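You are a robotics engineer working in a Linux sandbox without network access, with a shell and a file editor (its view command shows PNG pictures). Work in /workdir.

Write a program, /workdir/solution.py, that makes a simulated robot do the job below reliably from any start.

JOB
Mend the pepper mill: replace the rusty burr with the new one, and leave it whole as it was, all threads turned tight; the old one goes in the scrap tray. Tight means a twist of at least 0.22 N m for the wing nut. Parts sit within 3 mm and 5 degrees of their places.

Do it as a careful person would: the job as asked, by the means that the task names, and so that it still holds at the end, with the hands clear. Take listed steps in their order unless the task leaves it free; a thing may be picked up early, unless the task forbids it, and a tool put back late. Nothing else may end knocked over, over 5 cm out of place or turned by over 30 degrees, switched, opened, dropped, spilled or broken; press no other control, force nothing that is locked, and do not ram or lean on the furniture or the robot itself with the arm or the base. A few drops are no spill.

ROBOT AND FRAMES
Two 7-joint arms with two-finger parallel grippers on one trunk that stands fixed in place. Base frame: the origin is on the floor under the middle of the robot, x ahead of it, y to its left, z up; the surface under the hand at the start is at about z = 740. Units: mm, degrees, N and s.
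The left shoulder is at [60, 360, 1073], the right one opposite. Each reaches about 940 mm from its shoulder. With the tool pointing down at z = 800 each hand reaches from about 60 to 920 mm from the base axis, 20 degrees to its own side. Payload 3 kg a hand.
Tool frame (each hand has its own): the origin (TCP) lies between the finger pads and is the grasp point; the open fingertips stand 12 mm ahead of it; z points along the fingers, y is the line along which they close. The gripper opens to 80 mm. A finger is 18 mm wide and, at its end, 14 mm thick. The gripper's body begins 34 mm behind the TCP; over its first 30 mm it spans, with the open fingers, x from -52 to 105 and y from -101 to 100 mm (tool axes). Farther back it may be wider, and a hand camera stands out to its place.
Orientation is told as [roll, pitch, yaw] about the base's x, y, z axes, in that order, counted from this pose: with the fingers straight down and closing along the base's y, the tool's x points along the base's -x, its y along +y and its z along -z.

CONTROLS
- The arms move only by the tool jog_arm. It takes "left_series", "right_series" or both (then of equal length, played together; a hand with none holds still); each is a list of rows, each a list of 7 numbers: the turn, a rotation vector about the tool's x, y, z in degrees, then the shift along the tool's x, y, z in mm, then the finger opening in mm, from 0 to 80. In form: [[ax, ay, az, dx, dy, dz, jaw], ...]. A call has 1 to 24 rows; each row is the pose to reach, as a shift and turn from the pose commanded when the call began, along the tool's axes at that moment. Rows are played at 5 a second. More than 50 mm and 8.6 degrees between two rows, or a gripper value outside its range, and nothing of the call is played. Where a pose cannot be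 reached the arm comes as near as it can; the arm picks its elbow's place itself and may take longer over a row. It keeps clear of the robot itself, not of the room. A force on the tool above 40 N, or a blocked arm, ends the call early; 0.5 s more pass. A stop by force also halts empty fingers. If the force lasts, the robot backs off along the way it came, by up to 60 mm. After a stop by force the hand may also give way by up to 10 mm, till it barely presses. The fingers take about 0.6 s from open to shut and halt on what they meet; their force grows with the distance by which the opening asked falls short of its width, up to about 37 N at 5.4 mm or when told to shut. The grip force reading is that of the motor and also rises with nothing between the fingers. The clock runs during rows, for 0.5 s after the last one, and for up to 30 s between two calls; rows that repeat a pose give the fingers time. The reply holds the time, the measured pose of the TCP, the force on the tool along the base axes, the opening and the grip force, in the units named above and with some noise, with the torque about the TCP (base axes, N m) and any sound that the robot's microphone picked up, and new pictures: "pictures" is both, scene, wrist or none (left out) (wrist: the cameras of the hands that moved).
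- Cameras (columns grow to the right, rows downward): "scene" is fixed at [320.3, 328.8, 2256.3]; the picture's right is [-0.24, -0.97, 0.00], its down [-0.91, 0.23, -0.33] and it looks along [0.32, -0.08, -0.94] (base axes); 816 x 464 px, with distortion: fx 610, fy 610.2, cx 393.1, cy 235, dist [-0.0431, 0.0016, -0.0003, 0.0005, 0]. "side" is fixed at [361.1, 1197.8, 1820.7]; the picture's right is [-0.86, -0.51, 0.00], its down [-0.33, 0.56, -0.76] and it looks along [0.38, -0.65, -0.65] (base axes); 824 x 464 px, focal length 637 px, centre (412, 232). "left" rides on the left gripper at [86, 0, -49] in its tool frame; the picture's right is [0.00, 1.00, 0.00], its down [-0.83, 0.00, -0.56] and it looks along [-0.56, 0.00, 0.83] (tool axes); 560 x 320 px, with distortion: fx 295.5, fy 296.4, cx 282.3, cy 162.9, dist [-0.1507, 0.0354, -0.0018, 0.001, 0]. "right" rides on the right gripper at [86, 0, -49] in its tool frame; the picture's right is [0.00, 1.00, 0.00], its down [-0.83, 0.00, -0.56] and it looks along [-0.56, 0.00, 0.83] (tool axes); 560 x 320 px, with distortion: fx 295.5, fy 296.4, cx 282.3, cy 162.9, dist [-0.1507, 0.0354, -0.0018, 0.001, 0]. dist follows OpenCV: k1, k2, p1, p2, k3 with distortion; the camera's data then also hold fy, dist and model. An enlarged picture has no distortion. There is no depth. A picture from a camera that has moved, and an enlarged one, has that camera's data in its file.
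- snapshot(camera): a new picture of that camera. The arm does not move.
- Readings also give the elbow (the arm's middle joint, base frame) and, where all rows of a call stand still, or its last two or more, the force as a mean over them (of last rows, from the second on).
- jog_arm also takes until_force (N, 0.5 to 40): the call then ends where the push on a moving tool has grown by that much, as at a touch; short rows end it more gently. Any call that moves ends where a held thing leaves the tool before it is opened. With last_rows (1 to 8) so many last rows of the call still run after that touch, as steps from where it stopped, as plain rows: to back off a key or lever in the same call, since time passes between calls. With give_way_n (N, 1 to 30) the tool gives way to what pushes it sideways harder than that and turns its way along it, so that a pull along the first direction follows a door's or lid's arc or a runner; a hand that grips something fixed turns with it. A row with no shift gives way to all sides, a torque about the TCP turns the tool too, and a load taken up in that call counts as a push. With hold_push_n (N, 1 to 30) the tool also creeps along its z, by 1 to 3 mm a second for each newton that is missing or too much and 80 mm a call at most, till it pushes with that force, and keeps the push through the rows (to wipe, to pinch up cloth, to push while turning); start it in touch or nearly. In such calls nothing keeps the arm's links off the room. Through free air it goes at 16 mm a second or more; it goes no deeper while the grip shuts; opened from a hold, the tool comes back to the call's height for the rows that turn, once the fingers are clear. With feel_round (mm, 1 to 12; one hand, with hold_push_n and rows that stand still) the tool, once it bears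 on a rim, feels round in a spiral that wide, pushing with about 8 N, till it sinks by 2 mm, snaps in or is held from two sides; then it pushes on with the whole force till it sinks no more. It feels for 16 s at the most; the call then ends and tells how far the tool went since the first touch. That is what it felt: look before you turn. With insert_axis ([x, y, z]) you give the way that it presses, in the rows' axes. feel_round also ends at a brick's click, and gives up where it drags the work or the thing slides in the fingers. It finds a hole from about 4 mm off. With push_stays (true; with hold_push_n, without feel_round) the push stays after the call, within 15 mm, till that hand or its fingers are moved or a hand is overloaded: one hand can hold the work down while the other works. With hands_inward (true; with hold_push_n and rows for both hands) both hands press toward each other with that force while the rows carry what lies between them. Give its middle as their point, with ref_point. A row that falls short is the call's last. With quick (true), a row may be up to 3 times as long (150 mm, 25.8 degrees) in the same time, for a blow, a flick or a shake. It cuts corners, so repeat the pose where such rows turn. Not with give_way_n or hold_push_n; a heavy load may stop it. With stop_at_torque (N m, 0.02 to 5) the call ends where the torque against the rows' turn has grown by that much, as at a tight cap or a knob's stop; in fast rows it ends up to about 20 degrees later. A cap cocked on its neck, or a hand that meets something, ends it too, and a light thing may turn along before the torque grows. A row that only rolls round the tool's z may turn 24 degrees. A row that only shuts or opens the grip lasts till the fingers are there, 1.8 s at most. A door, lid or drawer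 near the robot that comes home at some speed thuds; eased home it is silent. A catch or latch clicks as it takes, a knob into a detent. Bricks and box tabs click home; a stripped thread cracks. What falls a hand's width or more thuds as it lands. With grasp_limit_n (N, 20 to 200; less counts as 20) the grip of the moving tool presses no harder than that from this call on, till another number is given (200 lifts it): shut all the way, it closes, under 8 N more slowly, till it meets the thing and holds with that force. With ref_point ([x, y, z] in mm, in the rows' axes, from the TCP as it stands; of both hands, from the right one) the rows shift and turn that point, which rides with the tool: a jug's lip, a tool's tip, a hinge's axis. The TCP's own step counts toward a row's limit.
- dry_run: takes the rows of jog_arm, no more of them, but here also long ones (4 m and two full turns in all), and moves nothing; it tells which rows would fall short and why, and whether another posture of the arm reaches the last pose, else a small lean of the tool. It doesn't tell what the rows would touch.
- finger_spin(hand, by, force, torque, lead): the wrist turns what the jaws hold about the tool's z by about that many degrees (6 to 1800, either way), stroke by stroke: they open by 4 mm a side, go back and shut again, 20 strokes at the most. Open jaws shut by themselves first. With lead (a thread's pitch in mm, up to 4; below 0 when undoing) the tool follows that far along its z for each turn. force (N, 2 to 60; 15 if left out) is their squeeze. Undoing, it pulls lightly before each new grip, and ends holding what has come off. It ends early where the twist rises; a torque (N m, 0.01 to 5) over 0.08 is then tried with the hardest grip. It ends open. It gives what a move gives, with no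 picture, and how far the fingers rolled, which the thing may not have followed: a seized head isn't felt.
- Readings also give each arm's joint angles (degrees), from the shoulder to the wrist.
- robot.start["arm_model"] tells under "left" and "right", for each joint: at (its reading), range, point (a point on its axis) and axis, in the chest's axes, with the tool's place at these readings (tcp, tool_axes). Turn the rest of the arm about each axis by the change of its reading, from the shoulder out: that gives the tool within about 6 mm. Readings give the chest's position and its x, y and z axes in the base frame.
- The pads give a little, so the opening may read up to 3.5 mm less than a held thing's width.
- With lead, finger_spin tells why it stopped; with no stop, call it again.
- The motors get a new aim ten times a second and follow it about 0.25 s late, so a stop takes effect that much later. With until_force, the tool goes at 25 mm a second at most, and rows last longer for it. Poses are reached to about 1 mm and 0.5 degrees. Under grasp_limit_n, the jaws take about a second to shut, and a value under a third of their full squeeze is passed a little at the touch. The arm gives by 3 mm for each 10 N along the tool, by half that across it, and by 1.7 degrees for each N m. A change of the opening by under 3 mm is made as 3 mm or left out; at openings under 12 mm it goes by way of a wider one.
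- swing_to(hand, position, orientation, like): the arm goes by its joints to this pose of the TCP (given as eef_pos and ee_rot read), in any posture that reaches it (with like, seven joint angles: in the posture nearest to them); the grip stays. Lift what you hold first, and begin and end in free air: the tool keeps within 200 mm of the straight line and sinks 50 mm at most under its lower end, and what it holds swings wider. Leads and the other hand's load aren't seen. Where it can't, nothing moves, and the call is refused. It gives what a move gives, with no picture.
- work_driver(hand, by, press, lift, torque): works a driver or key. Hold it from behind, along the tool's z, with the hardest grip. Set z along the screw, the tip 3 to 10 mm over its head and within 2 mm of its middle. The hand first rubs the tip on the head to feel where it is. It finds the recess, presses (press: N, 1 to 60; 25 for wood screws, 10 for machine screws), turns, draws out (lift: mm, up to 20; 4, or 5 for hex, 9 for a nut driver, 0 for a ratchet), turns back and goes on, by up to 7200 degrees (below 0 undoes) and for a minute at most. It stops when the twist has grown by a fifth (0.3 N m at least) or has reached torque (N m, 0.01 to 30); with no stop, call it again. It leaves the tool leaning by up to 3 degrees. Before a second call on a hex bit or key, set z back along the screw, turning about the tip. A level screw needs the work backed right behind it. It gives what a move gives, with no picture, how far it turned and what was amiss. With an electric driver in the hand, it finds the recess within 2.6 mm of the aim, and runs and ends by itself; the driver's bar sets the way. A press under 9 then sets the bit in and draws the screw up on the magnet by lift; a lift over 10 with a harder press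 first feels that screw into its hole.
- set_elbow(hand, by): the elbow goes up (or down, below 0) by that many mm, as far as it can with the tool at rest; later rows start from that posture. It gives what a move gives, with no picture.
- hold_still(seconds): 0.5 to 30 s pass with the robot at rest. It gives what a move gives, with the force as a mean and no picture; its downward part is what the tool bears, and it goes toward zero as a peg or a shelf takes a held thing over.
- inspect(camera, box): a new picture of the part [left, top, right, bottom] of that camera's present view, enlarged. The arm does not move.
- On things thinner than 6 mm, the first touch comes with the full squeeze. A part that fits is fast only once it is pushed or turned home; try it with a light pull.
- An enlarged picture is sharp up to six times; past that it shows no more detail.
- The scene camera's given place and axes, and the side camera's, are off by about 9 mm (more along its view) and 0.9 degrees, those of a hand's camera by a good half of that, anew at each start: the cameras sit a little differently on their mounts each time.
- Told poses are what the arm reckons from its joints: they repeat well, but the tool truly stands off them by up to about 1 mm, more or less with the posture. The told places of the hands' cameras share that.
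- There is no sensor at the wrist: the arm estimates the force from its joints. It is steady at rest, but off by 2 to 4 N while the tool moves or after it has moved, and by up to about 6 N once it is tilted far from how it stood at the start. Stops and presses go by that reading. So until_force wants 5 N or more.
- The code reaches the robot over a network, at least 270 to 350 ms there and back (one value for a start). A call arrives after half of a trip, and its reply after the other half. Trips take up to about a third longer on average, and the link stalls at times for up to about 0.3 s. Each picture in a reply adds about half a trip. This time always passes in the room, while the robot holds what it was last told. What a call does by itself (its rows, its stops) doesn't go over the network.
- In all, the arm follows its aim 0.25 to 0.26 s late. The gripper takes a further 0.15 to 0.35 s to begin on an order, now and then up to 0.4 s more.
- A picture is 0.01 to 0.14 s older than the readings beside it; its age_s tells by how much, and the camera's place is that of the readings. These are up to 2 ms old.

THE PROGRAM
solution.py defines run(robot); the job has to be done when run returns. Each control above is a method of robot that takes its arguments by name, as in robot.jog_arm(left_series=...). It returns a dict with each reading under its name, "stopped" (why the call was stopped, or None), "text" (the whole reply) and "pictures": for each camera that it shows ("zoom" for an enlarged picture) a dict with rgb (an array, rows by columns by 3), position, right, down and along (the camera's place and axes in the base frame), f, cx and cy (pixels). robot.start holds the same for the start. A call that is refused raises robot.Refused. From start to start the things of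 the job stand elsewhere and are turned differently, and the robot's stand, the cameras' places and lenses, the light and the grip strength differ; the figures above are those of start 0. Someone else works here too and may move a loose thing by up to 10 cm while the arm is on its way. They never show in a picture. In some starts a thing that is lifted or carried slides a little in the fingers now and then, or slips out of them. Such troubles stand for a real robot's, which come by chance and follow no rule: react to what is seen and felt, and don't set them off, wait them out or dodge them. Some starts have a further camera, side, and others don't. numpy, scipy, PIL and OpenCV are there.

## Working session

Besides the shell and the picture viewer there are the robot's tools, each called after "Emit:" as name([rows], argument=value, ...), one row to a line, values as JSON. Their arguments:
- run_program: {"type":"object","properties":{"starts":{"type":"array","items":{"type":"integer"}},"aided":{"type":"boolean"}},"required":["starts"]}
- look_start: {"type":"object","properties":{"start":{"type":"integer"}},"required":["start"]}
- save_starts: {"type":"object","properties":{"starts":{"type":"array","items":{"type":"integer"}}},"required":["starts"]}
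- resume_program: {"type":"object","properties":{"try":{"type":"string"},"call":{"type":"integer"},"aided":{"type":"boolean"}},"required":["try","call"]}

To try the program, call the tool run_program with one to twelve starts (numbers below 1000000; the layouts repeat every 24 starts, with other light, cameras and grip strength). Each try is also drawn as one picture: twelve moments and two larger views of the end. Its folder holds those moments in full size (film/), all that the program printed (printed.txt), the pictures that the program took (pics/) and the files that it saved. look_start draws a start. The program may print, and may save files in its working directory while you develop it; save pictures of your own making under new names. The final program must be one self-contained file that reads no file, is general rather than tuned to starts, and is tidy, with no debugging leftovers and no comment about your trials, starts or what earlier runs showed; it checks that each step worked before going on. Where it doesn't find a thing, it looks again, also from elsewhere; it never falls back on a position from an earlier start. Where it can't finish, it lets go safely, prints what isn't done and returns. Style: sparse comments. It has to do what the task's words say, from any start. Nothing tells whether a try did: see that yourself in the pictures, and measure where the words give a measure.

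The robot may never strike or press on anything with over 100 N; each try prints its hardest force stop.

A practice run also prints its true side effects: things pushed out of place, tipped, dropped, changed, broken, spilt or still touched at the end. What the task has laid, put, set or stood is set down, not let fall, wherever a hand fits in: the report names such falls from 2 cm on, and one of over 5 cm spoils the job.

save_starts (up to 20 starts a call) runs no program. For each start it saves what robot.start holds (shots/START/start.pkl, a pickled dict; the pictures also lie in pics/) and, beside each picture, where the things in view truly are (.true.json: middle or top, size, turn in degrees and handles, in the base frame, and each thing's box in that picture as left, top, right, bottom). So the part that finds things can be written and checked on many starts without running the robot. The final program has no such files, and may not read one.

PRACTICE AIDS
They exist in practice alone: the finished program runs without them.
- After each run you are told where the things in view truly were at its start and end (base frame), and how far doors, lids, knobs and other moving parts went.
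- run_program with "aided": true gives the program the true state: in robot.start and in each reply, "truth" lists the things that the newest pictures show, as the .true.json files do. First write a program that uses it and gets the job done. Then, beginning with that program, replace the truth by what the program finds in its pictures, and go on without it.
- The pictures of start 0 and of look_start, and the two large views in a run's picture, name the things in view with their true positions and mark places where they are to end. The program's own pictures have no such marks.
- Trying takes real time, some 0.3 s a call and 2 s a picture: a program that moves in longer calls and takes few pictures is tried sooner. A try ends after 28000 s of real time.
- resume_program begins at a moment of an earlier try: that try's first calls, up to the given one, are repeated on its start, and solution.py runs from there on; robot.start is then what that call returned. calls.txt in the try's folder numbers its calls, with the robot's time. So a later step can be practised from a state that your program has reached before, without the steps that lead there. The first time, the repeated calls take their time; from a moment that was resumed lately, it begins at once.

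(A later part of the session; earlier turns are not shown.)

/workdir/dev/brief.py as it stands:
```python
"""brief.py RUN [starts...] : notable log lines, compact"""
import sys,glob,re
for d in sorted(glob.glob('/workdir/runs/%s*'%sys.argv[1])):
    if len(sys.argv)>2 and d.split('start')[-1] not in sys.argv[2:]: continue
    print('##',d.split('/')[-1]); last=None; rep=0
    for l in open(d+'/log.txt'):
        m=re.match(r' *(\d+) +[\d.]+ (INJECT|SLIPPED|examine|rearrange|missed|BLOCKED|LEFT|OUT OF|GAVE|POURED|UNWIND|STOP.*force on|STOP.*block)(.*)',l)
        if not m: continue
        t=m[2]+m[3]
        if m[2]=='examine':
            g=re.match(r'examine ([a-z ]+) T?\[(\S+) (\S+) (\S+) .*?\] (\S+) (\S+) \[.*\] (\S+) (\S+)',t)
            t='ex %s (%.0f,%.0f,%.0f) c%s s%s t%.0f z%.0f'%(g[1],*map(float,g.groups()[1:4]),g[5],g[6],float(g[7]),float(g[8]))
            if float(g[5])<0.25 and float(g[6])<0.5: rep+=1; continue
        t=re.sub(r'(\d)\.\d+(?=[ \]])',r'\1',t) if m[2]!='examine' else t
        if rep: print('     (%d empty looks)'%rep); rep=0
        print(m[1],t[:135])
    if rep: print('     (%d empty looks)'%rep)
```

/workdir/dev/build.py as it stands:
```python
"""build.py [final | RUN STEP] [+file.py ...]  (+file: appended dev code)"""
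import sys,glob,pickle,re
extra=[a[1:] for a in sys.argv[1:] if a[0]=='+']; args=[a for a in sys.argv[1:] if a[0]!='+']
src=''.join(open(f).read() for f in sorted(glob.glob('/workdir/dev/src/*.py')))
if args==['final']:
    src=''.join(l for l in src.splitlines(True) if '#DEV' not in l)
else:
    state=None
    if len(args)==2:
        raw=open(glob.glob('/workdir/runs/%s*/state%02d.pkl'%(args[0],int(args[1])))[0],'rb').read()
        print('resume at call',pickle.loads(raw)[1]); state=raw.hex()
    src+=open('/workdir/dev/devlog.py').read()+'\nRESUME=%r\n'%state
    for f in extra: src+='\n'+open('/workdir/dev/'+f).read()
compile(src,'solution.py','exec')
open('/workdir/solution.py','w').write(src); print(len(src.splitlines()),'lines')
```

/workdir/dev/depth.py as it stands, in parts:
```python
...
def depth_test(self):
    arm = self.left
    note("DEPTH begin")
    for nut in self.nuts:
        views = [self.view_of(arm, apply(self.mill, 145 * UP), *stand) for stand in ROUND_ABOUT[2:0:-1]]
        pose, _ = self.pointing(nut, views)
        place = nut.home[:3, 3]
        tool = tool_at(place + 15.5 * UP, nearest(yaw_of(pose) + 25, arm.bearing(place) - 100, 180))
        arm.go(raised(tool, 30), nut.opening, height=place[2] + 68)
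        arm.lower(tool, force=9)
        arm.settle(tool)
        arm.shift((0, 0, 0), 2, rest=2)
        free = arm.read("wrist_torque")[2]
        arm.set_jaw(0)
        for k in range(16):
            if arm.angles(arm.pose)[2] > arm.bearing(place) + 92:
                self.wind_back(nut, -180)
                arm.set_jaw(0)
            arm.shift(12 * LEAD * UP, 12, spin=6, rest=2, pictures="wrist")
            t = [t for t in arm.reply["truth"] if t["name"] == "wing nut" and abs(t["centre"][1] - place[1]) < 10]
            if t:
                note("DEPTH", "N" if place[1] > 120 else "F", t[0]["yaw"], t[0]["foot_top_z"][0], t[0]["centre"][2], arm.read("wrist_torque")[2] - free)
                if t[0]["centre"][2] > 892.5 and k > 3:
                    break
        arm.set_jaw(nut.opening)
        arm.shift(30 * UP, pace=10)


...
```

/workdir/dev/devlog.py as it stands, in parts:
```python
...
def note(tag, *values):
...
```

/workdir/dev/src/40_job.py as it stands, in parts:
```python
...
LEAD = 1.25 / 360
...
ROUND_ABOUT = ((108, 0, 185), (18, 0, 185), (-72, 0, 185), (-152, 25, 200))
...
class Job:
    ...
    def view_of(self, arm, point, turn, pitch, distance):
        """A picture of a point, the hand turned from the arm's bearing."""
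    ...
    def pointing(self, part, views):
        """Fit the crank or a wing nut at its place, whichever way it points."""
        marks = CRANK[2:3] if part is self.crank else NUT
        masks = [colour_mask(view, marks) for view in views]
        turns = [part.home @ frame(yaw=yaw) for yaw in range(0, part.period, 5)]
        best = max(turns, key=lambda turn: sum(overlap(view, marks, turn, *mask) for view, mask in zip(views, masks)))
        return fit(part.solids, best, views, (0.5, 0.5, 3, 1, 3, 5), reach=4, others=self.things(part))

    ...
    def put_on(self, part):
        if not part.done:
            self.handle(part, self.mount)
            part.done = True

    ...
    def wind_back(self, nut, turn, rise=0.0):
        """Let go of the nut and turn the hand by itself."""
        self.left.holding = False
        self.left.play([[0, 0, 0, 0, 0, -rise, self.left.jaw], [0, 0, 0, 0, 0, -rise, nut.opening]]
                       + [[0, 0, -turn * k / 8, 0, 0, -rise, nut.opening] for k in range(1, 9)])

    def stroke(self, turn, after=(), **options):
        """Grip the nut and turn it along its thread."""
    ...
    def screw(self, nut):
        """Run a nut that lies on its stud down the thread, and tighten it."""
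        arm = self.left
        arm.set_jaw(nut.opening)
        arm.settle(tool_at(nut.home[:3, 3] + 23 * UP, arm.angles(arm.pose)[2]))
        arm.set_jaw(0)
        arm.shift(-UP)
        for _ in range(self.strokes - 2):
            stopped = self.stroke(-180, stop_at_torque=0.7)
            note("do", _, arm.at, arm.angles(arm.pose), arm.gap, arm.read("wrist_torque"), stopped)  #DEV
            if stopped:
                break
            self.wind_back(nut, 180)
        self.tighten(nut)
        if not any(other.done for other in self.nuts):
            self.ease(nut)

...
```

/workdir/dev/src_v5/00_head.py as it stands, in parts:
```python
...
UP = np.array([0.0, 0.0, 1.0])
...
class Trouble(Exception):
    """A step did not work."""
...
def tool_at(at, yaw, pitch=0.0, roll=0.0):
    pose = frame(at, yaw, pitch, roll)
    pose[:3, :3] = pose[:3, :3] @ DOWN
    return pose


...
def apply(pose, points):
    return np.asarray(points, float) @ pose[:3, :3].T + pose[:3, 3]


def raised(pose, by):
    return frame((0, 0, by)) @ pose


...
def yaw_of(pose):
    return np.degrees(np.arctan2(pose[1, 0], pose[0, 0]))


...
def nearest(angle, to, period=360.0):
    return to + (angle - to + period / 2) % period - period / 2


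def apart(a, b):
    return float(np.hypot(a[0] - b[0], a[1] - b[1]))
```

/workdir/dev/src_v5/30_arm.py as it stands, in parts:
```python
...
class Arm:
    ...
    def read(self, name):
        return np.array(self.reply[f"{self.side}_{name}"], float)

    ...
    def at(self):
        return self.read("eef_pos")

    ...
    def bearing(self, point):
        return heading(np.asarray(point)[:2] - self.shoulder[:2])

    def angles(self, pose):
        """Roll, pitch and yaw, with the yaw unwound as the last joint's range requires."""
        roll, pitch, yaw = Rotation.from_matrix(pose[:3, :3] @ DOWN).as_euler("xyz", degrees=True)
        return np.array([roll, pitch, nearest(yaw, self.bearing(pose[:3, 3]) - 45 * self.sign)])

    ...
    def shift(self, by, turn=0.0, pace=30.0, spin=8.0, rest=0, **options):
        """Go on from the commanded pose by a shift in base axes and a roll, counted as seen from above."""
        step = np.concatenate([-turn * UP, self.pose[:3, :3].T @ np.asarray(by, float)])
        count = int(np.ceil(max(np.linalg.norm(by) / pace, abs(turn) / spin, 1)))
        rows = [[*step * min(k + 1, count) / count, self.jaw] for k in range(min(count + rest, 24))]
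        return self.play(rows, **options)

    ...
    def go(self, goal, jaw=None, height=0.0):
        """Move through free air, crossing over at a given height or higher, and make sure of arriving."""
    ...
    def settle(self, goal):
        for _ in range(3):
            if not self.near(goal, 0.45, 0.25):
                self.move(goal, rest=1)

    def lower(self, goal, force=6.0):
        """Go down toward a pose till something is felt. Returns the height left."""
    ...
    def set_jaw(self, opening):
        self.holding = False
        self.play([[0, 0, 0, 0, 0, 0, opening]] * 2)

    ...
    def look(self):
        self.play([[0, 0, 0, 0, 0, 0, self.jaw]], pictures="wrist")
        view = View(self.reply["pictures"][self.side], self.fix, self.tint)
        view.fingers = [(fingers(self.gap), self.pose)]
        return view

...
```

Emit:
run_program(starts=[53,54,56,57,58,60,61,62,63,64,65,66], aided=true)

```text
start 53: the program ran to its end; ended at 1178 s after 478 calls; force stops 0; side effects: none; picture: runs/048_start53/film.png
truly, at the start (base frame, mm): burr middle [751.0, -54.0, 813.0], turned -115.0 degrees; green hopper middle [800.0, 120.0, 840.0], turned -90.0 degrees; red bridge middle [800.0, 120.0, 883.0], turned -90.0 degrees; crank middle [833.0, 101.0, 927.0], turned -30.0 degrees; wing nut middle [800.0, 180.0, 892.0], turned -90.0 degrees; wing nut middle [800.0, 60.0, 892.0], turned -90.0 degrees; rusty burr middle [800.0, 120.0, 861.0], turned -90.0 degrees; scrap tray top [820.0, -195.0, 744.0], turned -90.0 degrees
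truly, at the end (base frame, mm): burr middle [800.0, 120.0, 861.0], turned -106.0 degrees; green hopper middle [800.0, 120.0, 840.0], turned -96.0 degrees; red bridge middle [800.0, 121.0, 883.0], turned -90.0 degrees; crank middle [699.0, 570.0, 757.0], turned 29.0 degrees; wing nut middle [800.0, 180.0, 892.0], turned 102.0 degrees; wing nut middle [800.0, 60.0, 893.0], turned 102.0 degrees; rusty burr middle [819.0, -196.0, 757.0], turned 91.0 degrees; scrap tray top [820.0, -195.0, 744.0], turned -90.0 degrees
Stopped: experiment over. Not done: tighten both wing nuts fully; put on the crank.

start 54: the program ran to its end; ended at 1398 s after 575 calls; force stops 0; side effects: none; picture: runs/048_start54/film.png
truly, at the start (base frame, mm): burr middle [671.0, -23.0, 813.0], turned -85.0 degrees; green hopper middle [800.0, 120.0, 840.0], turned -90.0 degrees; red bridge middle [800.0, 120.0, 883.0], turned -90.0 degrees; crank middle [833.0, 101.0, 927.0], turned -30.0 degrees; wing nut middle [800.0, 180.0, 892.0], turned -90.0 degrees; wing nut middle [800.0, 60.0, 892.0], turned -90.0 degrees; rusty burr middle [800.0, 120.0, 861.0], turned -90.0 degrees; scrap tray top [820.0, -195.0, 744.0], turned -90.0 degrees; spindle block middle [671.0, -23.0, 750.0], turned -85.0 degrees
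truly, at the end (base frame, mm): burr middle [800.0, 120.0, 861.0], turned -75.0 degrees; green hopper middle [800.0, 120.0, 840.0], turned -99.0 degrees; red bridge middle [800.0, 120.0, 883.0], turned -90.0 degrees; crank middle [700.0, 570.0, 757.0], turned 28.0 degrees; wing nut middle [800.0, 180.0, 893.0], turned 141.0 degrees; wing nut middle [800.0, 60.0, 893.0], turned 94.0 degrees; rusty burr middle [819.0, -200.0, 757.0], turned 92.0 degrees; scrap tray top [820.0, -195.0, 744.0], turned -90.0 degrees
Stopped: experiment over. Not done: tighten both wing nuts fully; put on the crank.

start 56: the program ran to its end; ended at 1289 s after 520 calls; force stops 0; side effects: none; picture: runs/048_start56/film.png
truly, at the start (base frame, mm): burr middle [700.0, -9.0, 813.0], turned -122.0 degrees; green hopper middle [800.0, 120.0, 840.0], turned -90.0 degrees; red bridge middle [800.0, 120.0, 883.0], turned -90.0 degrees; crank middle [833.0, 101.0, 927.0], turned -30.0 degrees; wing nut middle [800.0, 180.0, 892.0], turned -90.0 degrees; wing nut middle [800.0, 60.0, 892.0], turned -90.0 degrees; rusty burr middle [800.0, 120.0, 861.0], turned -90.0 degrees; scrap tray top [820.0, -195.0, 744.0], turned -90.0 degrees
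truly, at the end (base frame, mm): burr middle [800.0, 120.0, 861.0], turned -110.0 degrees; green hopper middle [800.0, 120.0, 840.0], turned -99.0 degrees; red bridge middle [800.0, 120.0, 883.0], turned -90.0 degrees; crank middle [701.0, 570.0, 757.0], turned 28.0 degrees; wing nut middle [800.0, 180.0, 893.0], turned 141.0 degrees; wing nut middle [800.0, 60.0, 893.0], turned 100.0 degrees; rusty burr middle [820.0, -200.0, 757.0], turned 92.0 degrees; scrap tray top [820.0, -195.0, 744.0], turned -90.0 degrees
Stopped: experiment over. Not done: tighten both wing nuts fully; put on the crank.

start 57: the program ran to its end; ended at 1151 s after 481 calls; force stops 0; side effects: none; picture: runs/048_start57/film.png
truly, at the start (base frame, mm): burr middle [664.0, 42.0, 813.0], turned -116.0 degrees; green hopper middle [800.0, 120.0, 840.0], turned -90.0 degrees; red bridge middle [800.0, 120.0, 883.0], turned -90.0 degrees; crank middle [833.0, 101.0, 927.0], turned -30.0 degrees; wing nut middle [800.0, 180.0, 892.0], turned -90.0 degrees; wing nut middle [800.0, 60.0, 892.0], turned -90.0 degrees; rusty burr middle [800.0, 120.0, 861.0], turned -90.0 degrees; scrap tray top [820.0, -195.0, 744.0], turned -90.0 degrees
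truly, at the end (base frame, mm): burr middle [801.0, 120.0, 861.0], turned -111.0 degrees; green hopper middle [800.0, 121.0, 840.0], turned -94.0 degrees; red bridge middle [800.0, 121.0, 883.0], turned -90.0 degrees; crank middle [700.0, 571.0, 757.0], turned 29.0 degrees; wing nut middle [800.0, 180.0, 893.0], turned 106.0 degrees; wing nut middle [800.0, 60.0, 893.0], turned 100.0 degrees; rusty burr middle [820.0, -199.0, 757.0], turned 92.0 degrees; scrap tray top [820.0, -195.0, 744.0], turned -90.0 degrees
Stopped: experiment over. Not done: tighten both wing nuts fully; put on the crank.

start 58: the program ran to its end; ended at 1190 s after 484 calls; force stops 0; side effects: none; picture: runs/048_start58/film.png
truly, at the start (base frame, mm): burr middle [643.0, -37.0, 813.0], turned -74.0 degrees; green hopper middle [800.0, 120.0, 840.0], turned -90.0 degrees; red bridge middle [800.0, 120.0, 883.0], turned -90.0 degrees; crank middle [833.0, 101.0, 927.0], turned -30.0 degrees; wing nut middle [800.0, 180.0, 892.0], turned -90.0 degrees; wing nut middle [800.0, 60.0, 892.0], turned -90.0 degrees; rusty burr middle [800.0, 120.0, 861.0], turned -90.0 degrees; scrap tray top [820.0, -195.0, 744.0], turned -90.0 degrees; spindle block middle [643.0, -37.0, 750.0], turned -74.0 degrees
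truly, at the end (base frame, mm): burr middle [800.0, 120.0, 861.0], turned -60.0 degrees; green hopper middle [800.0, 120.0, 840.0], turned -92.0 degrees; red bridge middle [800.0, 121.0, 883.0], turned -90.0 degrees; crank middle [701.0, 571.0, 757.0], turned 28.0 degrees; wing nut middle [800.0, 180.0, 893.0], turned 112.0 degrees; wing nut middle [800.0, 60.0, 893.0], turned 102.0 degrees; rusty burr middle [818.0, -199.0, 757.0], turned 91.0 degrees; scrap tray top [820.0, -195.0, 744.0], turned -90.0 degrees
Stopped: experiment over. Not done: tighten both wing nuts fully; put on the crank.

start 60: the program ran to its end; ended at 1240 s after 513 calls; force stops 0; side effects: none; picture: runs/048_start60/film.png
truly, at the start (base frame, mm): burr middle [788.0, -50.0, 813.0], turned -59.0 degrees; green hopper middle [800.0, 120.0, 840.0], turned -90.0 degrees; red bridge middle [800.0, 120.0, 883.0], turned -90.0 degrees; crank middle [833.0, 101.0, 927.0], turned -30.0 degrees; wing nut middle [800.0, 180.0, 892.0], turned -90.0 degrees; wing nut middle [800.0, 60.0, 892.0], turned -90.0 degrees; rusty burr middle [800.0, 120.0, 861.0], turned -90.0 degrees; scrap tray top [820.0, -195.0, 744.0], turned -90.0 degrees
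truly, at the end (base frame, mm): burr middle [800.0, 120.0, 861.0], turned -25.0 degrees; green hopper middle [800.0, 120.0, 840.0], turned -86.0 degrees; red bridge middle [800.0, 121.0, 883.0], turned -90.0 degrees; crank middle [701.0, 570.0, 757.0], turned 28.0 degrees; wing nut middle [800.0, 180.0, 893.0], turned 102.0 degrees; wing nut middle [800.0, 60.0, 893.0], turned 98.0 degrees; rusty burr middle [819.0, -195.0, 757.0], turned 92.0 degrees; scrap tray top [820.0, -195.0, 744.0], turned -90.0 degrees
Stopped: experiment over. Not done: tighten both wing nuts fully; put on the crank.

start 61: the program ran to its end; ended at 1163 s after 487 calls; force stops 0; side effects: none; picture: runs/048_start61/film.png
truly, at the start (base frame, mm): burr middle [670.0, 64.0, 813.0], turned -109.0 degrees; green hopper middle [800.0, 120.0, 840.0], turned -90.0 degrees; red bridge middle [800.0, 120.0, 883.0], turned -90.0 degrees; crank middle [833.0, 101.0, 927.0], turned -30.0 degrees; wing nut middle [800.0, 180.0, 892.0], turned -90.0 degrees; wing nut middle [800.0, 60.0, 892.0], turned -90.0 degrees; rusty burr middle [800.0, 120.0, 861.0], turned -90.0 degrees; scrap tray top [820.0, -195.0, 744.0], turned -90.0 degrees
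truly, at the end (base frame, mm): burr middle [800.0, 120.0, 861.0], turned -105.0 degrees; green hopper middle [801.0, 120.0, 840.0], turned -93.0 degrees; red bridge middle [800.0, 121.0, 883.0], turned -90.0 degrees; crank middle [701.0, 570.0, 757.0], turned 28.0 degrees; wing nut middle [800.0, 180.0, 892.0], turned 101.0 degrees; wing nut middle [800.0, 60.0, 893.0], turned 96.0 degrees; rusty burr middle [820.0, -196.0, 757.0], turned 90.0 degrees; scrap tray top [820.0, -195.0, 744.0], turned -90.0 degrees
Stopped: experiment over. Not done: tighten both wing nuts fully; put on the crank.

start 62: the program ran to its end; ended at 1157 s after 485 calls; force stops 0; side effects: none; picture: runs/048_start62/film.png
truly, at the start (base frame, mm): burr middle [654.0, -29.0, 813.0], turned -107.0 degrees; green hopper middle [800.0, 120.0, 840.0], turned -90.0 degrees; red bridge middle [800.0, 120.0, 883.0], turned -90.0 degrees; crank middle [833.0, 101.0, 927.0], turned -30.0 degrees; wing nut middle [800.0, 180.0, 892.0], turned -90.0 degrees; wing nut middle [800.0, 60.0, 892.0], turned -90.0 degrees; rusty burr middle [800.0, 120.0, 861.0], turned -90.0 degrees; scrap tray top [820.0, -195.0, 744.0], turned -90.0 degrees; spindle block middle [654.0, -29.0, 750.0], turned -107.0 degrees
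truly, at the end (base frame, mm): burr middle [800.0, 120.0, 861.0], turned -95.0 degrees; green hopper middle [800.0, 120.0, 840.0], turned -95.0 degrees; red bridge middle [799.0, 120.0, 883.0], turned -90.0 degrees; crank middle [699.0, 570.0, 757.0], turned 28.0 degrees; wing nut middle [800.0, 180.0, 893.0], turned 140.0 degrees; wing nut middle [800.0, 60.0, 893.0], turned 72.0 degrees; rusty burr middle [820.0, -186.0, 756.0], turned 91.0 degrees; scrap tray top [820.0, -195.0, 744.0], turned -90.0 degrees
Stopped: experiment over. Not done: tighten both wing nuts fully; put on the crank.

start 63: the program ran to its end; ended at 1251 s after 504 calls; force stops 0; side effects: none; picture: runs/048_start63/film.png
truly, at the start (base frame, mm): burr middle [637.0, 38.0, 813.0], turned -96.0 degrees; green hopper middle [800.0, 120.0, 840.0], turned -90.0 degrees; red bridge middle [800.0, 120.0, 883.0], turned -90.0 degrees; crank middle [833.0, 101.0, 927.0], turned -30.0 degrees; wing nut middle [800.0, 180.0, 892.0], turned -90.0 degrees; wing nut middle [800.0, 60.0, 892.0], turned -90.0 degrees; rusty burr middle [800.0, 120.0, 861.0], turned -90.0 degrees; scrap tray top [820.0, -195.0, 744.0], turned -90.0 degrees; scrap tray middle [820.0, -195.0, 754.0], turned -90.0 degrees
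truly, at the end (base frame, mm): burr middle [800.0, 120.0, 861.0], turned -85.0 degrees; green hopper middle [800.0, 120.0, 840.0], turned -95.0 degrees; red bridge middle [800.0, 121.0, 883.0], turned -90.0 degrees; crank middle [700.0, 569.0, 757.0], turned 28.0 degrees; wing nut middle [800.0, 180.0, 893.0], turned 109.0 degrees; wing nut middle [800.0, 60.0, 893.0], turned 104.0 degrees; rusty burr middle [818.0, -194.0, 757.0], turned 89.0 degrees; scrap tray top [820.0, -195.0, 744.0], turned -90.0 degrees
Stopped: experiment over. Not done: tighten both wing nuts fully; put on the crank.

start 64: the program ran to its end; ended at 1149 s after 488 calls; force stops 0; side effects: none; picture: runs/048_start64/film.png
truly, at the start (base frame, mm): burr middle [776.0, -53.0, 813.0], turned -103.0 degrees; green hopper middle [800.0, 120.0, 840.0], turned -90.0 degrees; red bridge middle [800.0, 120.0, 883.0], turned -90.0 degrees; crank middle [833.0, 101.0, 927.0], turned -30.0 degrees; wing nut middle [800.0, 180.0, 892.0], turned -90.0 degrees; wing nut middle [800.0, 60.0, 892.0], turned -90.0 degrees; rusty burr middle [800.0, 120.0, 861.0], turned -90.0 degrees; scrap tray top [820.0, -195.0, 744.0], turned -90.0 degrees
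truly, at the end (base frame, mm): burr middle [800.0, 120.0, 861.0], turned -110.0 degrees; green hopper middle [800.0, 120.0, 840.0], turned -95.0 degrees; red bridge middle [799.0, 120.0, 883.0], turned -90.0 degrees; crank middle [700.0, 572.0, 757.0], turned 29.0 degrees; wing nut middle [800.0, 180.0, 893.0], turned 142.0 degrees; wing nut middle [800.0, 60.0, 893.0], turned 72.0 degrees; rusty burr middle [818.0, -195.0, 757.0], turned 91.0 degrees; scrap tray top [820.0, -195.0, 744.0], turned -90.0 degrees
Stopped: experiment over. Not done: tighten both wing nuts fully; put on the crank.

start 65: the program ran to its end; ended at 1148 s after 484 calls; force stops 0; side effects: none; picture: runs/048_start65/film.png
truly, at the start (base frame, mm): burr middle [666.0, 15.0, 813.0], turned -66.0 degrees; green hopper middle [800.0, 120.0, 840.0], turned -90.0 degrees; red bridge middle [800.0, 120.0, 883.0], turned -90.0 degrees; crank middle [833.0, 101.0, 927.0], turned -30.0 degrees; wing nut middle [800.0, 180.0, 892.0], turned -90.0 degrees; wing nut middle [800.0, 60.0, 892.0], turned -90.0 degrees; rusty burr middle [800.0, 120.0, 861.0], turned -90.0 degrees; scrap tray top [820.0, -195.0, 744.0], turned -90.0 degrees; spindle block middle [666.0, 15.0, 750.0], turned -66.0 degrees; scrap tray middle [820.0, -195.0, 754.0], turned -90.0 degrees
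truly, at the end (base frame, mm): burr middle [800.0, 120.0, 861.0], turned -55.0 degrees; green hopper middle [800.0, 120.0, 840.0], turned -98.0 degrees; red bridge middle [800.0, 120.0, 883.0], turned -90.0 degrees; crank middle [700.0, 569.0, 757.0], turned 28.0 degrees; wing nut middle [800.0, 180.0, 892.0], turned 101.0 degrees; wing nut middle [800.0, 60.0, 893.0], turned 101.0 degrees; rusty burr middle [816.0, -199.0, 757.0], turned 91.0 degrees; scrap tray top [820.0, -195.0, 744.0], turned -90.0 degrees
Stopped: experiment over. Not done: tighten both wing nuts fully; put on the crank.

start 66: the program ran to its end; ended at 1190 s after 490 calls; force stops 0; side effects: none; picture: runs/048_start66/film.png
truly, at the start (base frame, mm): burr middle [669.0, -46.0, 813.0], turned -98.0 degrees; green hopper middle [800.0, 120.0, 840.0], turned -90.0 degrees; red bridge middle [800.0, 120.0, 883.0], turned -90.0 degrees; crank middle [833.0, 101.0, 927.0], turned -30.0 degrees; wing nut middle [800.0, 180.0, 892.0], turned -90.0 degrees; wing nut middle [800.0, 60.0, 892.0], turned -90.0 degrees; rusty burr middle [800.0, 120.0, 861.0], turned -90.0 degrees; scrap tray top [820.0, -195.0, 744.0], turned -90.0 degrees; scrap tray middle [820.0, -195.0, 754.0], turned -90.0 degrees; spindle block middle [669.0, -46.0, 750.0], turned -98.0 degrees
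truly, at the end (base frame, mm): burr middle [801.0, 120.0, 861.0], turned -86.0 degrees; green hopper middle [800.0, 120.0, 840.0], turned -95.0 degrees; red bridge middle [800.0, 121.0, 883.0], turned -90.0 degrees; crank middle [700.0, 570.0, 757.0], turned 28.0 degrees; wing nut middle [800.0, 180.0, 893.0], turned 80.0 degrees; wing nut middle [800.0, 60.0, 893.0], turned 81.0 degrees; rusty burr middle [819.0, -194.0, 757.0], turned 91.0 degrees; scrap tray top [820.0, -195.0, 744.0], turned -90.0 degrees
Stopped: experiment over. Not done: tighten both wing nuts fully; put on the crank.
```

```bash
cd /workdir && python dev/depthstat.py 048; python dev/brief.py 048 | cut -c1-140
```

```text
## 53 | T1.34/0.06 <F -104 z1/2> EASE <F 48 z2/2> EASED <F 49 z2/2> | T0.73/0.12 T0.98/0.08 <N -13 z2/2> <F 49 z2/2> | T0.90/0.21 T1.07/0.15
     N d=106 deg undo peak 0.66 0.6 0.6 0.7 0.6 0.4 0.3 0.1 0.1 0.1 0.1
     F d=80 deg undo peak 0.16 0.1 0.1 0.1 0.1 0.2 0.1 0.0 0.0
## 54 | SOUND heard: thud T1.18/-0.03 <F -156 z1/2> EASE <F -13 z2/2> EASED | T1.40/-0.02 <N 85 z2/2> | T0.88/-0.11 T1.30/-0.01
     N d<0 undo peak 0.05 -0.0 -0.0 0.1 -0.1 -0.2
     F d=116 deg undo peak 0.32 0.3 0.1 0.2 0.1 0.0 0.0 0.1 -0.1 0.1 0.0 -0.1
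## 56 | T1.56/0.06 <F -170 z1/2> EASE <F -25 z2/2> EASED | T1.08/0.10 <N 84 z2/2> | T0.96/0.01 T1.44/-0.01
     N d<0 undo peak 0.35 0.1 0.1 0.3 0.2 0.3
     F d=130 deg undo peak 0.37 0.3 0.4 0.3 0.2 0.2 0.1 0.1 0.1 0.1 0.0 0.1 -0.0
## 57 | T1.29/-0.08 <F -110 z1/2> EASE <F 41 z2/2> EASED <F 42 z2/2> | T0.87/0.11 <N -20 z2/2> <F 42 z2/2> | T0.79/0.06 T1.04/-0.06
     N d=119 deg undo peak 0.75 0.7 0.8 0.6 0.5 0.4 0.3 0.1 0.2 0.2 0.1 0.0
     F d=68 deg undo peak 0.12 0.1 0.0 0.1 0.0 0.1 0.0 -0.0
## 58 | T1.12/-0.19 <F -106 z1/2> EASE <F 47 z2/2> EASED | T0.78/-0.18 <N -26 z2/2> | T0.59/-0.14 T1.13/-0.13
     N d=133 deg undo peak 0.98 1.0 0.9 0.8 0.6 0.5 0.3 0.2 0.1 0.2 0.0 0.0 -0.0
     F d=67 deg undo peak 0.14 0.1 -0.0 -0.1 0.1 0.1 0.1 0.0
## 60 | T1.06/0.08 <F -131 z1/2> EASE <F 22 z2/2> EASED | T0.96/0.13 <N -1 z2/2> | T0.93/0.01 T1.03/0.19
     N d=94 deg undo peak 0.63 0.6 0.6 0.6 0.3 0.4 0.2 0.2 0.1 0.1
     F d=78 deg undo peak 0.10 0.1 0.0 0.0 -0.0 -0.0 -0.0 -0.1 -0.0
## 61 | T1.27/0.10 <F -127 z1/2> EASE <F 25 z2/2> EASED | T0.75/0.10 T1.29/0.11 <N -14 z2/2> | T0.88/0.05 T1.11/-0.02
     N d=106 deg undo peak 0.77 0.8 0.6 0.7 0.6 0.4 0.3 0.2 0.2 0.1 0.1
     F d=79 deg undo peak 0.24 0.2 0.2 0.1 0.1 0.1 0.1 0.1 0.1
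## 62 | T1.09/0.14 <F 150 z1/2> EASE <F -65 z2/2> EASED | T1.04/0.03 <N 85 z2/2> | T1.07/0.07 T1.25/0.07
     N d<0 undo peak 0.25 0.1 0.2 0.0 0.2 0.1
     F d=141 deg undo peak 0.54 0.5 0.3 0.2 0.3 0.1 0.2 0.2 0.1 0.1 0.0 0.1 -0.0 0.1
## 63 | T0.96/-0.03 <F -127 z1/2> EASE <F 27 z2/2> EASED | T0.54/0.06 T1.02/-0.04 <N -19 z2/2> | T0.80/-0.03 T1.07/-0.12
     N d=119 deg undo peak 0.92 0.9 0.8 0.7 0.5 0.4 0.5 0.2 0.2 0.1 0.1 0.2
     F d=82 deg undo peak 0.26 0.3 0.1 0.2 0.2 0.1 0.1 0.2 0.1
## 64 | T1.19/0.16 <F 151 z1/2> EASE <F -63 z2/2> EASED | T1.42/-0.05 <N 87 z2/2> | T0.89/-0.04 T1.15/-0.11
     N d<0 undo peak 0.30 0.2 0.2 0.3 0.1 0.2
     F d=141 deg undo peak 0.53 0.5 0.2 0.3 0.3 0.2 0.1 -0.0 0.0 -0.0 0.1 0.1 0.1 -0.1
## 65 | T1.40/0.17 <F -125 z1/2> EASE <F 27 z2/2> EASED | T0.61/0.01 T1.12/-0.03 <N 9 z2/2> <F 28 z2/2> | T0.81/0.07 T1.25/-0.09
     N d=80 deg undo peak 0.34 0.3 0.2 0.2 0.2 0.3 0.1 0.1 0.1
     F d=78 deg undo peak 0.31 0.3 0.1 0.1 -0.0 0.1 0.0 -0.1 -0.1
## 66 | T1.29/0.02 <F -156 z1/2> EASE <F -7 z2/2> EASED | T1.33/0.02 <N 0 z2/2> | T0.80/-0.05 T1.23/-0.01
     N d=68 deg undo peak 0.58 0.6 0.3 0.3 0.3 0.2 0.1 0.2
     F d=95 deg undo peak 0.25 0.2 0.2 0.2 0.2 0.1 0.2 0.1 0.2 0.1
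## 048_start53
476 GAVE UP Traceback (most recent call last):
## 048_start54
86 SLIPPED wing nut [639 468 900 | 0 -0 20]
96 ex wing nut (638,470,740) c0.78 s0.97 t0 z740
152 SLIPPED bridge [644 238 945 | 0 -0 -91]
161 ex bridge (675,216,741) c0.85 s0.99 t1 z740
248 rearrange bridge [674 215 740 | 0 0 -90] left T[674 215 764 | 0 0 -40] 23 T[0 0 0 | 0 0 0]
275 ex bridge (610,248,742) c0.84 s0.99 t2 z741
307 SLIPPED wing nut [641 388 904 | -0 0 15]
317 ex wing nut (634,410,741) c0.78 s0.99 t0 z741
329 SLIPPED wing nut [633 410 921 | 0 0 1]
339 ex wing nut (634,406,741) c0.79 s0.99 t1 z741
350 SLIPPED wing nut [699 265 945 | 0 -0 25]
360 ex wing nut (685,295,741) c0.77 s0.95 t0 z741
573 GAVE UP Traceback (most recent call last):
## 048_start56
169 SLIPPED hopper [799 121 867 | -0 0 -90]
177 ex hopper (801,121,810) c0.83 s0.89 t0 z810
186 ex hopper (800,121,810) c0.83 s0.88 t1 z810
282 SLIPPED bridge [629 250 833 | 0 -0 -90]
291 ex bridge (630,250,742) c0.83 s0.97 t1 z742
518 GAVE UP Traceback (most recent call last):
## 048_start57
479 GAVE UP Traceback (most recent call last):
## 048_start58
482 GAVE UP Traceback (most recent call last):
## 048_start60
165 SLIPPED hopper [800 120 843 | 0 -0 -89]
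173 ex hopper (801,119,809) c0.83 s0.87 t0 z809
272 SLIPPED bridge [630 250 766 | 0 0 -90]
281 ex bridge (632,250,741) c0.82 s0.99 t4 z740
511 GAVE UP Traceback (most recent call last):
## 048_start61
485 GAVE UP Traceback (most recent call last):
## 048_start62
205 ex rusty burr (888,-179,765) c0.72 s0.86 t97 z743
483 GAVE UP Traceback (most recent call last):
## 048_start63
85 SLIPPED wing nut [785 204 946 | -0 -0 80]
92 ex wing nut (801,178,891) c0.73 s0.91 t1 z890
502 GAVE UP Traceback (most recent call last):
## 048_start64
486 GAVE UP Traceback (most recent call last):
## 048_start65
482 GAVE UP Traceback (most recent call last):
## 048_start66
488 GAVE UP Traceback (most recent call last):
```

```bash
cd /workdir && for s in 54 56 62 64 57 65; do echo "## $s"; awk '/===== 12/{on=1} /DEPTH begin/{on=0} on' runs/048_start$s/log.txt | grep -E " do |twist|tight |truth wing|=====" | tail -n +12 | sed -e 's/stopped in row \([0-9]*\).*/STOP\1/' | cut -c1-120; grep " DEPTH N" runs/048_start$s/log.txt | head -5; done
```

```text
## 54
 482 1187.5 do 9 [800.4 179.2 898.9] [ -0.2   0.1 -93.6] 16.00 [ 0.2 -0.2 -0.1] None
 486 1203.2 do slowly [800.2 179.4 898.7] [  0.    0.  -93.4] 15.80 [-0.  -0.3 -0.1] None
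 490 1219.2 do slowly [800.3 179.  898.6] [ -0.2   0.1 -93.8] 14.70 [ 0.1 -0.   0.1] None
 493 1228.5 do slowly [799.8 178.8 897.4] [-0.1  0.2 52.1] 15.80 [-0.1 -0.2  0.2] STOP10
 494 1230.0 twist 0.86 16.00 [-0.1  0.2 50.5]
 495 1231.4 twist 1.40 16.60 [-0.2  0.  48.4]
 496 1233.0 tight 1.40 -0.02
 501 1243.9       truth wing nut (800.0, 180.0, 892.0) 85.00 0 (882.0, 903.0)
 503 1248.5 ===== 13 tighten both wing nuts fully
 510 1263.8 do slowly [799.8  58.8 899.2] [  0.3  -0.1 -45.5] 15.10 [-0.   0.2  0.1] STOP9
 511 1265.2 twist 0.45 15.50 [  0.3  -0.2 -47.6]
 512 1266.8 twist 0.58 15.50 [  0.4  -0.2 -50.5]
 513 1268.4 twist 0.65 15.80 [  0.4  -0.3 -53.3]
 514 1269.8 twist 0.58 15.80 [  0.4  -0.2 -56.5]
 515 1271.3 twist 0.75 15.80 [  0.4  -0.2 -59. ]
 516 1272.8 twist 0.71 16.00 [  0.4  -0.2 -62.1]
 517 1274.4 twist 0.80 16.00 [  0.4  -0.3 -65.2]
 518 1275.8 twist 0.88 16.00 [  0.4  -0.2 -67.9]
 519 1278.6 tight 0.88 -0.11
 528 1299.1 do slowly [800.  178.9 899.4] [-0.3  0.  52.7] 15.30 [ 0.2 -0.2  0.2] STOP9
 529 1300.5 twist 0.92 15.50 [-0.3  0.1 50.8]
 530 1302.1 twist 1.30 16.40 [-0.3  0.1 48.9]
 531 1303.7 tight 1.30 -0.01
 544 1332.5 DEPTH N 92.00 882.00 893.00 0.01
 545 1334.2 DEPTH N 104.00 882.00 893.00 0.01
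 546 1336.0 DEPTH N 116.00 882.00 893.00 -0.05
 547 1337.8 DEPTH N 129.00 882.00 893.00 0.11
 548 1339.7 DEPTH N 141.00 882.00 893.00 0.18
## 56
 427 1074.0 do 9 [799.9 179.2 900.1] [ -0.1  -0.1 -94.6] 15.40 [ 0.3 -0.1  0. ] None
 431 1091.2 do slowly [800.  179.3 899.8] [ -0.2  -0.1 -93.6] 15.30 [-0.2  0.1  0.1] None
 435 1109.7 do slowly [799.8 179.5 900.2] [  0.   -0.2 -93.2] 14.30 [-0.1 -0.1  0.4] None
 438 1118.8 do slowly [800.  179.9 899. ] [-0.4  0.  51.4] 15.20 [-0.2  0.1  0.5] STOP11
 439 1120.3 twist 1.08 15.40 [-0.5  0.1 49.7]
 440 1121.9 tight 1.08 0.10
 445 1132.7       truth wing nut (800.0, 180.0, 892.0) 84.00 0 (882.0, 903.0)
 447 1137.4 ===== 13 tighten both wing nuts fully
 454 1152.2 do slowly [799.9  59.8 900.3] [ -0.1   0.1 -55.5] 14.50 [0.3 0.2 0.4] STOP9
 455 1153.7 twist 0.67 14.80 [  0.    0.1 -57.5]
 456 1155.2 twist 0.95 15.10 [ -0.    0.1 -60.4]
 457 1156.7 twist 0.88 15.20 [  0.1   0.1 -63.3]
 458 1158.1 twist 0.84 15.20 [  0.1   0.  -66. ]
 459 1159.6 twist 0.77 15.40 [  0.1   0.  -69. ]
 460 1161.1 twist 0.88 15.40 [  0.1   0.  -72. ]
 461 1162.5 twist 0.96 15.50 [  0.1   0.  -75. ]
 462 1164.2 tight 0.96 0.01
 471 1184.8 do slowly [799.9 180.  900.7] [-0.6 -0.  52.8] 14.60 [0.2 0.2 0.3] STOP9
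 472 1186.3 twist 0.90 15.00 [-0.6  0.1 50.8]
 473 1187.8 twist 1.44 15.80 [-0.5  0.2 48.6]
 474 1189.5 tight 1.44 -0.01
 486 1217.8 DEPTH N 93.00 882.00 893.00 -0.11
 487 1219.6 DEPTH N 105.00 882.00 893.00 -0.14
 488 1221.4 DEPTH N 116.00 882.00 893.00 -0.28
 489 1223.2 DEPTH N 129.00 882.00 893.00 -0.18
 490 1225.0 DEPTH N 141.00 882.00 893.00 -0.35
## 62
 392  951.7 do 9 [800.1 179.3 898.3] [  0.1   0.1 -93.7] 16.10 [0.1 0.  0.1] None
 396  967.2 do slowly [799.7 178.5 898.8] [  0.   -0.1 -93.8] 14.90 [0.1 0.1 0.1] None
 400  983.9 do slowly [800.1 179.  898. ] [  0.    0.3 -93.5] 15.50 [0.1 0.1 0.2] None
 403  992.2 do slowly [799.8 178.9 897.5] [ 0.3  0.1 51.3] 15.80 [-0.   0.   0.4] STOP11
 404  993.6 twist 1.04 16.10 [ 0.2 -0.1 49.6]
 405  995.3 tight 1.04 0.03
 410 1005.6       truth wing nut (800.0, 180.0, 892.0) 85.00 0 (882.0, 903.0)
 412 1010.2 ===== 13 tighten both wing nuts fully
 419 1025.5 do slowly [799.8  59.2 899.9] [  0.1  -0.1 -97.6] 15.20 [0.1 0.  0.3] STOP10
 420 1027.0 twist 0.76 15.50 [  0.1  -0.1 -99.6]
 421 1028.3 twist 0.77 15.80 [   0.1   -0.1 -102.4]
 422 1029.7 twist 0.74 15.80 [   0.2   -0.2 -105.4]
 423 1031.1 twist 0.80 16.10 [   0.2   -0.3 -108.4]
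 424 1032.5 twist 0.91 16.40 [   0.3   -0.3 -111.1]
 425 1033.9 twist 0.91 16.40 [   0.3    0.  -114. ]
 426 1035.2 twist 1.07 16.70 [   0.3   -0.1 -117.1]
 427 1036.8 tight 1.07 0.07
 434 1056.2 do slowly [800.1 179.2 899.8] [ 0.1  0.2 53.3] 15.20 [0.2 0.1 0.3] STOP9
 435 1057.5 twist 0.88 15.50 [ 0.1  0.1 51.3]
 436 1059.0 twist 1.25 16.40 [ 0.1  0.  49.2]
 437 1060.6 tight 1.25 0.07
 450 1088.2 DEPTH N 91.00 882.00 893.00 -0.15
 451 1090.0 DEPTH N 103.00 882.00 893.00 -0.23
 452 1091.7 DEPTH N 115.00 882.00 893.00 -0.04
 453 1093.4 DEPTH N 127.00 882.00 893.00 -0.25
 454 1095.2 DEPTH N 140.00 882.00 893.00 -0.06
## 64
 393  941.2 do 9 [799.4 179.3 898.1] [  0.   -0.1 -93.4] 16.10 [-0.1 -0.2  0.1] None
 397  956.8 do slowly [799.5 178.9 898.6] [ -0.1  -0.3 -93.6] 14.80 [-0.  -0.1  0.1] None
 401  974.2 do slowly [799.6 179.3 897.4] [ -0.1  -0.1 -93.4] 15.60 [-0.1 -0.2  0.3] None
 404  983.0 do slowly [799.6 179.3 896.7] [ 0.   0.2 52.5] 16.10 [-0.1 -0.1  0.2] STOP11
 405  984.3 twist 0.94 16.40 [ 0.   0.1 50.9]
 406  985.7 twist 1.42 17.20 [-0.1 -0.1 48.9]
 407  987.3 tight 1.42 -0.05
 412  997.4       truth wing nut (800.0, 180.0, 892.0) 87.00 0 (882.0, 903.0)
 414 1001.9 ===== 13 tighten both wing nuts fully
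 418 1013.7 do slowly [799.3  59.3 899.7] [  0.1  -0.  -94.8] 15.10 [-0.1 -0.1  0.3] STOP9
 419 1015.0 twist 0.56 15.30 [  0.1   0.  -96.9]
 420 1016.4 twist 0.60 15.60 [  0.2   0.  -99.8]
 421 1017.8 twist 0.77 15.90 [   0.2   -0.1 -102.6]
 422 1019.2 twist 0.77 16.10 [   0.2   -0.2 -105.7]
 423 1020.6 twist 0.73 16.10 [   0.3   -0.2 -108.4]
 424 1022.0 twist 0.83 16.40 [   0.    -0.2 -111.5]
 425 1023.3 twist 0.83 16.60 [   0.     0.  -114.4]
 426 1024.7 twist 0.89 16.90 [   0.1   -0.1 -117.4]
 427 1026.3 tight 0.89 -0.04
 436 1047.7 do slowly [799.5 179.6 899.2] [-0.3  0.1 54.1] 15.30 [-0.1 -0.2  0.2] STOP9
 437 1049.1 twist 0.76 15.60 [-0.3  0.1 52.4]
 438 1050.5 twist 1.15 16.60 [-0.3  0.2 50. ]
 439 1052.1 tight 1.15 -0.11
 452 1079.6 DEPTH N 94.00 882.00 893.00 -0.24
 453 1081.3 DEPTH N 106.00 882.00 893.00 -0.24
 454 1083.1 DEPTH N 118.00 882.00 893.00 -0.30
 455 1084.8 DEPTH N 130.00 882.00 893.00 -0.10
 456 1086.5 DEPTH N 142.00 882.00 893.00 -0.18
## 57
 378  931.5 do 9 [799.9 180.4 898.9] [  0.1   0.1 -93.9] 14.70 [ 0.2 -0.2  0.1] None
 382  947.3 do slowly [799.8 180.4 897.8] [  0.2   0.3 -93.8] 14.70 [0.2 0.  0. ] None
 386  963.0 do slowly [799.8 180.3 897.1] [  0.2   0.3 -94. ] 14.70 [ 0.3 -0.1  0. ] None
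 390  978.8 do slowly [799.8 179.8 897.6] [  0.    0.  -32.8] 15.60 [0.4 0.1 0.3] STOP8
 391  980.2 twist 0.62 15.60 [  0.    0.  -35.3]
 392  981.6 twist 0.72 15.90 [  0.   -0.1 -38.1]
 393  983.2 twist 0.73 16.20 [  0.   -0.1 -40.9]
 394  984.6 twist 0.82 16.20 [  0.   -0.1 -44.1]
 395  986.0 twist 0.82 16.20 [  0.   -0.2 -46.8]
 396  987.5 twist 0.82 16.50 [  0.   -0.1 -50. ]
 397  988.9 twist 0.90 16.50 [  0.1  -0.2 -52.7]
 398  990.3 twist 0.87 16.80 [  0.1  -0.2 -55.9]
 399  991.9 tight 0.87 0.11
 404  999.8       truth wing nut (800.0, 180.0, 892.0) -20.00 0 (882.0, 903.0)
 404  999.8       truth wing nut (800.0, 60.0, 892.0) 42.00 0 (882.0, 903.0)
 406 1004.4 ===== 13 tighten both wing nuts fully
 411 1017.8 do slowly [799.7  60.1 899.7] [0.  0.  4.9] 14.70 [ 0.4 -0.3  0.2] STOP10
 412 1019.2 twist 0.34 15.00 [0.  0.  2.6]
 413 1020.6 twist 0.48 15.00 [ 0.  -0.1 -0.6]
 414 1022.0 twist 0.44 15.00 [ 0.  -0.1 -3.4]
 415 1023.5 twist 0.65 15.30 [ 0.1 -0.2 -6.4]
 416 1024.9 twist 0.69 15.30 [ 0.1 -0.2 -9.1]
 417 1026.3 twist 0.69 15.30 [  0.1  -0.3 -12.1]
 418 1027.7 twist 0.81 15.60 [  0.2   0.1 -15.2]
 419 1029.2 twist 0.79 15.60 [  0.1   0.1 -18. ]
 420 1031.0 tight 0.79 0.06
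 428 1046.5 do slowly [799.6 179.9 899.8] [  0.4  -0.2 -51.1] 14.70 [ 0.2 -0.2  0.2] STOP10
 429 1048.0 twist 0.54 15.30 [  0.4  -0.3 -53.5]
 430 1049.4 twist 0.89 16.20 [  0.4  -0.4 -55.9]
 431 1050.8 twist 0.95 17.40 [  0.5  -0.3 -58.9]
 432 1052.2 twist 1.04 18.00 [  0.4  -0.4 -61.6]
 433 1053.8 tight 1.04 -0.06
 447 1083.4 DEPTH N -20.00 882.00 892.00 -0.71
 448 1085.2 DEPTH N -8.00 882.00 892.00 -0.75
 449 1087.0 DEPTH N 4.00 882.00 892.00 -0.63
 450 1088.7 DEPTH N 17.00 882.00 892.00 -0.53
 451 1090.5 DEPTH N 30.00 882.00 892.00 -0.43
## 65
 384  933.6 do 9 [800.3 179.2 897.7] [  0.   -0.4 -92.4] 15.90 [-0.1 -0.2  0.1] None
 388  949.2 do slowly [800.3 179.7 897.6] [  0.1  -0.5 -93.8] 15.90 [-0.1 -0.1  0.1] None
 392  965.0 do slowly [800.  178.2 897.5] [  0.2  -0.5 -93.5] 14.80 [-0.1  0.   0.1] None
 395  978.6 do slowly [800.8 179.5 897.1] [-0.7  0.1  8.1] 15.10 [-0.1  0.   0.2] STOP21
 396  980.0 twist 0.39 15.30 [-0.7  0.1  5.7]
 397  981.3 twist 0.37 15.30 [-0.8  0.   2.6]
 398  982.7 twist 0.52 15.30 [-0.8  0.  -0.5]
 399  984.1 twist 0.43 15.30 [-0.8  0.  -3.5]
 400  985.5 twist 0.39 15.60 [-0.8  0.1 -6.5]
 401  986.9 twist 0.32 15.60 [-0.8  0.1 -9.1]
 402  988.3 twist 0.50 15.60 [ -0.7   0.  -12.2]
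 403  989.7 twist 0.61 15.60 [ -0.7  -0.1 -15.2]
 404  991.3 tight 0.61 0.01
 406  995.4 do slowly [800.2 179.4 896.4] [ -0.6  -0.2 -24.8] 15.90 [-0.2 -0.4  0.6] STOP4
 407  996.8 twist 1.12 16.10 [ -0.5  -0.2 -26.5]
 408  998.8 tight 1.12 -0.03
 413 1007.2       truth wing nut (800.0, 180.0, 892.0) 9.00 0 (882.0, 903.0)
 413 1007.2       truth wing nut (800.0, 60.0, 892.0) 28.00 0 (882.0, 903.0)
 415 1011.8 ===== 13 tighten both wing nuts fully
 422 1026.9 do slowly [800.2  59.4 900. ] [-0.4 -0.1 -4.4] 14.80 [-0.3  0.2  0.2] STOP9
 423 1028.3 twist 0.68 14.80 [-0.4 -0.1 -6.7]
 424 1029.7 twist 0.75 14.80 [-0.3 -0.1 -9.9]
 425 1031.1 twist 0.74 15.10 [ -0.3  -0.2 -12.9]
 426 1032.5 twist 0.66 15.10 [ -0.3  -0.2 -15.8]
 427 1033.8 twist 0.65 15.10 [ -0.2  -0.3 -18.5]
 428 1035.2 twist 0.69 15.10 [ -0.2  -0.3 -21.5]
 429 1036.6 twist 0.79 15.10 [ -0.1  -0.4 -24.4]
 430 1038.0 twist 0.81 15.10 [ -0.1  -0.5 -27.5]
 431 1040.0 tight 0.81 0.07
 439 1055.8 do slowly [800.3 179.3 899.1] [ -0.3   0.2 -22.4] 15.10 [-0.4 -0.2  0.1] STOP9
 440 1057.2 twist 0.77 15.30 [ -0.3   0.2 -24.5]
 441 1058.5 twist 1.25 15.90 [ -0.3   0.2 -26.4]
 442 1060.1 tight 1.25 -0.09
 452 1084.2 DEPTH N 14.00 882.00 892.00 -0.34
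 453 1086.0 DEPTH N 26.00 882.00 892.00 -0.24
 454 1087.7 DEPTH N 38.00 882.00 892.00 -0.24
 455 1089.4 DEPTH N 51.00 882.00 892.00 -0.21
 456 1091.2 DEPTH N 63.00 882.00 892.00 -0.26
```

```bash
cd /workdir
cat > dev/spin.py <<'E'
# DEV: finish each nut with finger_spin, then probe the twist from there. Short job (bridge untouched) if block y < -28
_take_off = Job.take_off


def nut_truth(self, nut, tag):
    arm = self.left
    arm.look()
    for t in arm.reply["truth"]:
        if t["name"] == "wing nut" and apart(t["centre"], nut.home[:3, 3]) < 10:
            note("SPIN", tag, "N" if nut.home[1, 3] > 120 else "F", t["yaw"], t["foot_top_z"][0], t["centre"][2], arm.angles(arm.pose)[2], arm.at[2])
            if tag == "before":
                note("KEYS", t)
            return t


def screw(self, nut):
    arm = self.left
    arm.set_jaw(nut.opening)
    arm.settle(tool_at(nut.home[:3, 3] + 23 * UP, arm.angles(arm.pose)[2]))
    arm.set_jaw(0)
    arm.shift(-UP)
    for _ in range(self.strokes - 1):
        self.stroke(-180, stop_at_torque=0.7)
        self.wind_back(nut, 180)
    nut_truth(self, nut, "before")
    for k in range(4):
        arm.reply = self.robot.finger_spin(hand="left", by=720, force=30, torque=0.35, lead=1.25)
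        note("SPINTEXT", repr(arm.reply["text"][:700]), repr(arm.reply["stopped"]))
        arm.jaw = float(np.clip(arm.gap, 0, 80))
        t = nut_truth(self, nut, "after")
        if t and t["centre"][2] < 892.5 and k:
            break


def probe(self, nut):
    arm = self.left
    views = [self.view_of(arm, apply(self.mill, 145 * UP), *stand) for stand in ROUND_ABOUT[2:0:-1]]
    pose, _ = self.pointing(nut, views)
    place = nut.home[:3, 3]
    tool = tool_at(place + 15.5 * UP, nearest(yaw_of(pose) - 15, arm.bearing(place) + 15, 180))
    arm.go(raised(tool, 30), nut.opening, height=place[2] + 68)
    arm.lower(tool, force=9)
    arm.settle(tool)
    arm.shift((0, 0, 0), -2, rest=2)
    free = arm.read("wrist_torque")[2]
    arm.set_jaw(0)
    for k in range(14):
        arm.shift(-5 * LEAD * UP, -5, rest=2, pictures="wrist")
        t = [t for t in arm.reply["truth"] if t["name"] == "wing nut" and abs(t["centre"][1] - place[1]) < 10]
        twist = arm.read("wrist_torque")[2] - free
        if t:
            note("DEPTH", "N" if place[1] > 120 else "F", t[0]["yaw"], t[0]["foot_top_z"][0], t[0]["centre"][2], twist)
        if twist > 1.0:
            break
    arm.set_jaw(nut.opening)
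    arm.shift(30 * UP, pace=10)


def retighten(self):
    for nut in self.nuts:
        probe(self, nut)
    raise Trouble("experiment over")


def take_off(self, part):
    _take_off(self, part)
    if part is self.nuts[1] and self.block[1, 3] < -28:
        self.put_on(self.nuts[1])
        self.put_on(self.nuts[0])
        retighten(self)


Job.take_off, Job.screw, Job.retighten = take_off, screw, retighten
E
python dev/build.py +spin.py
```

```text
1857 lines
```

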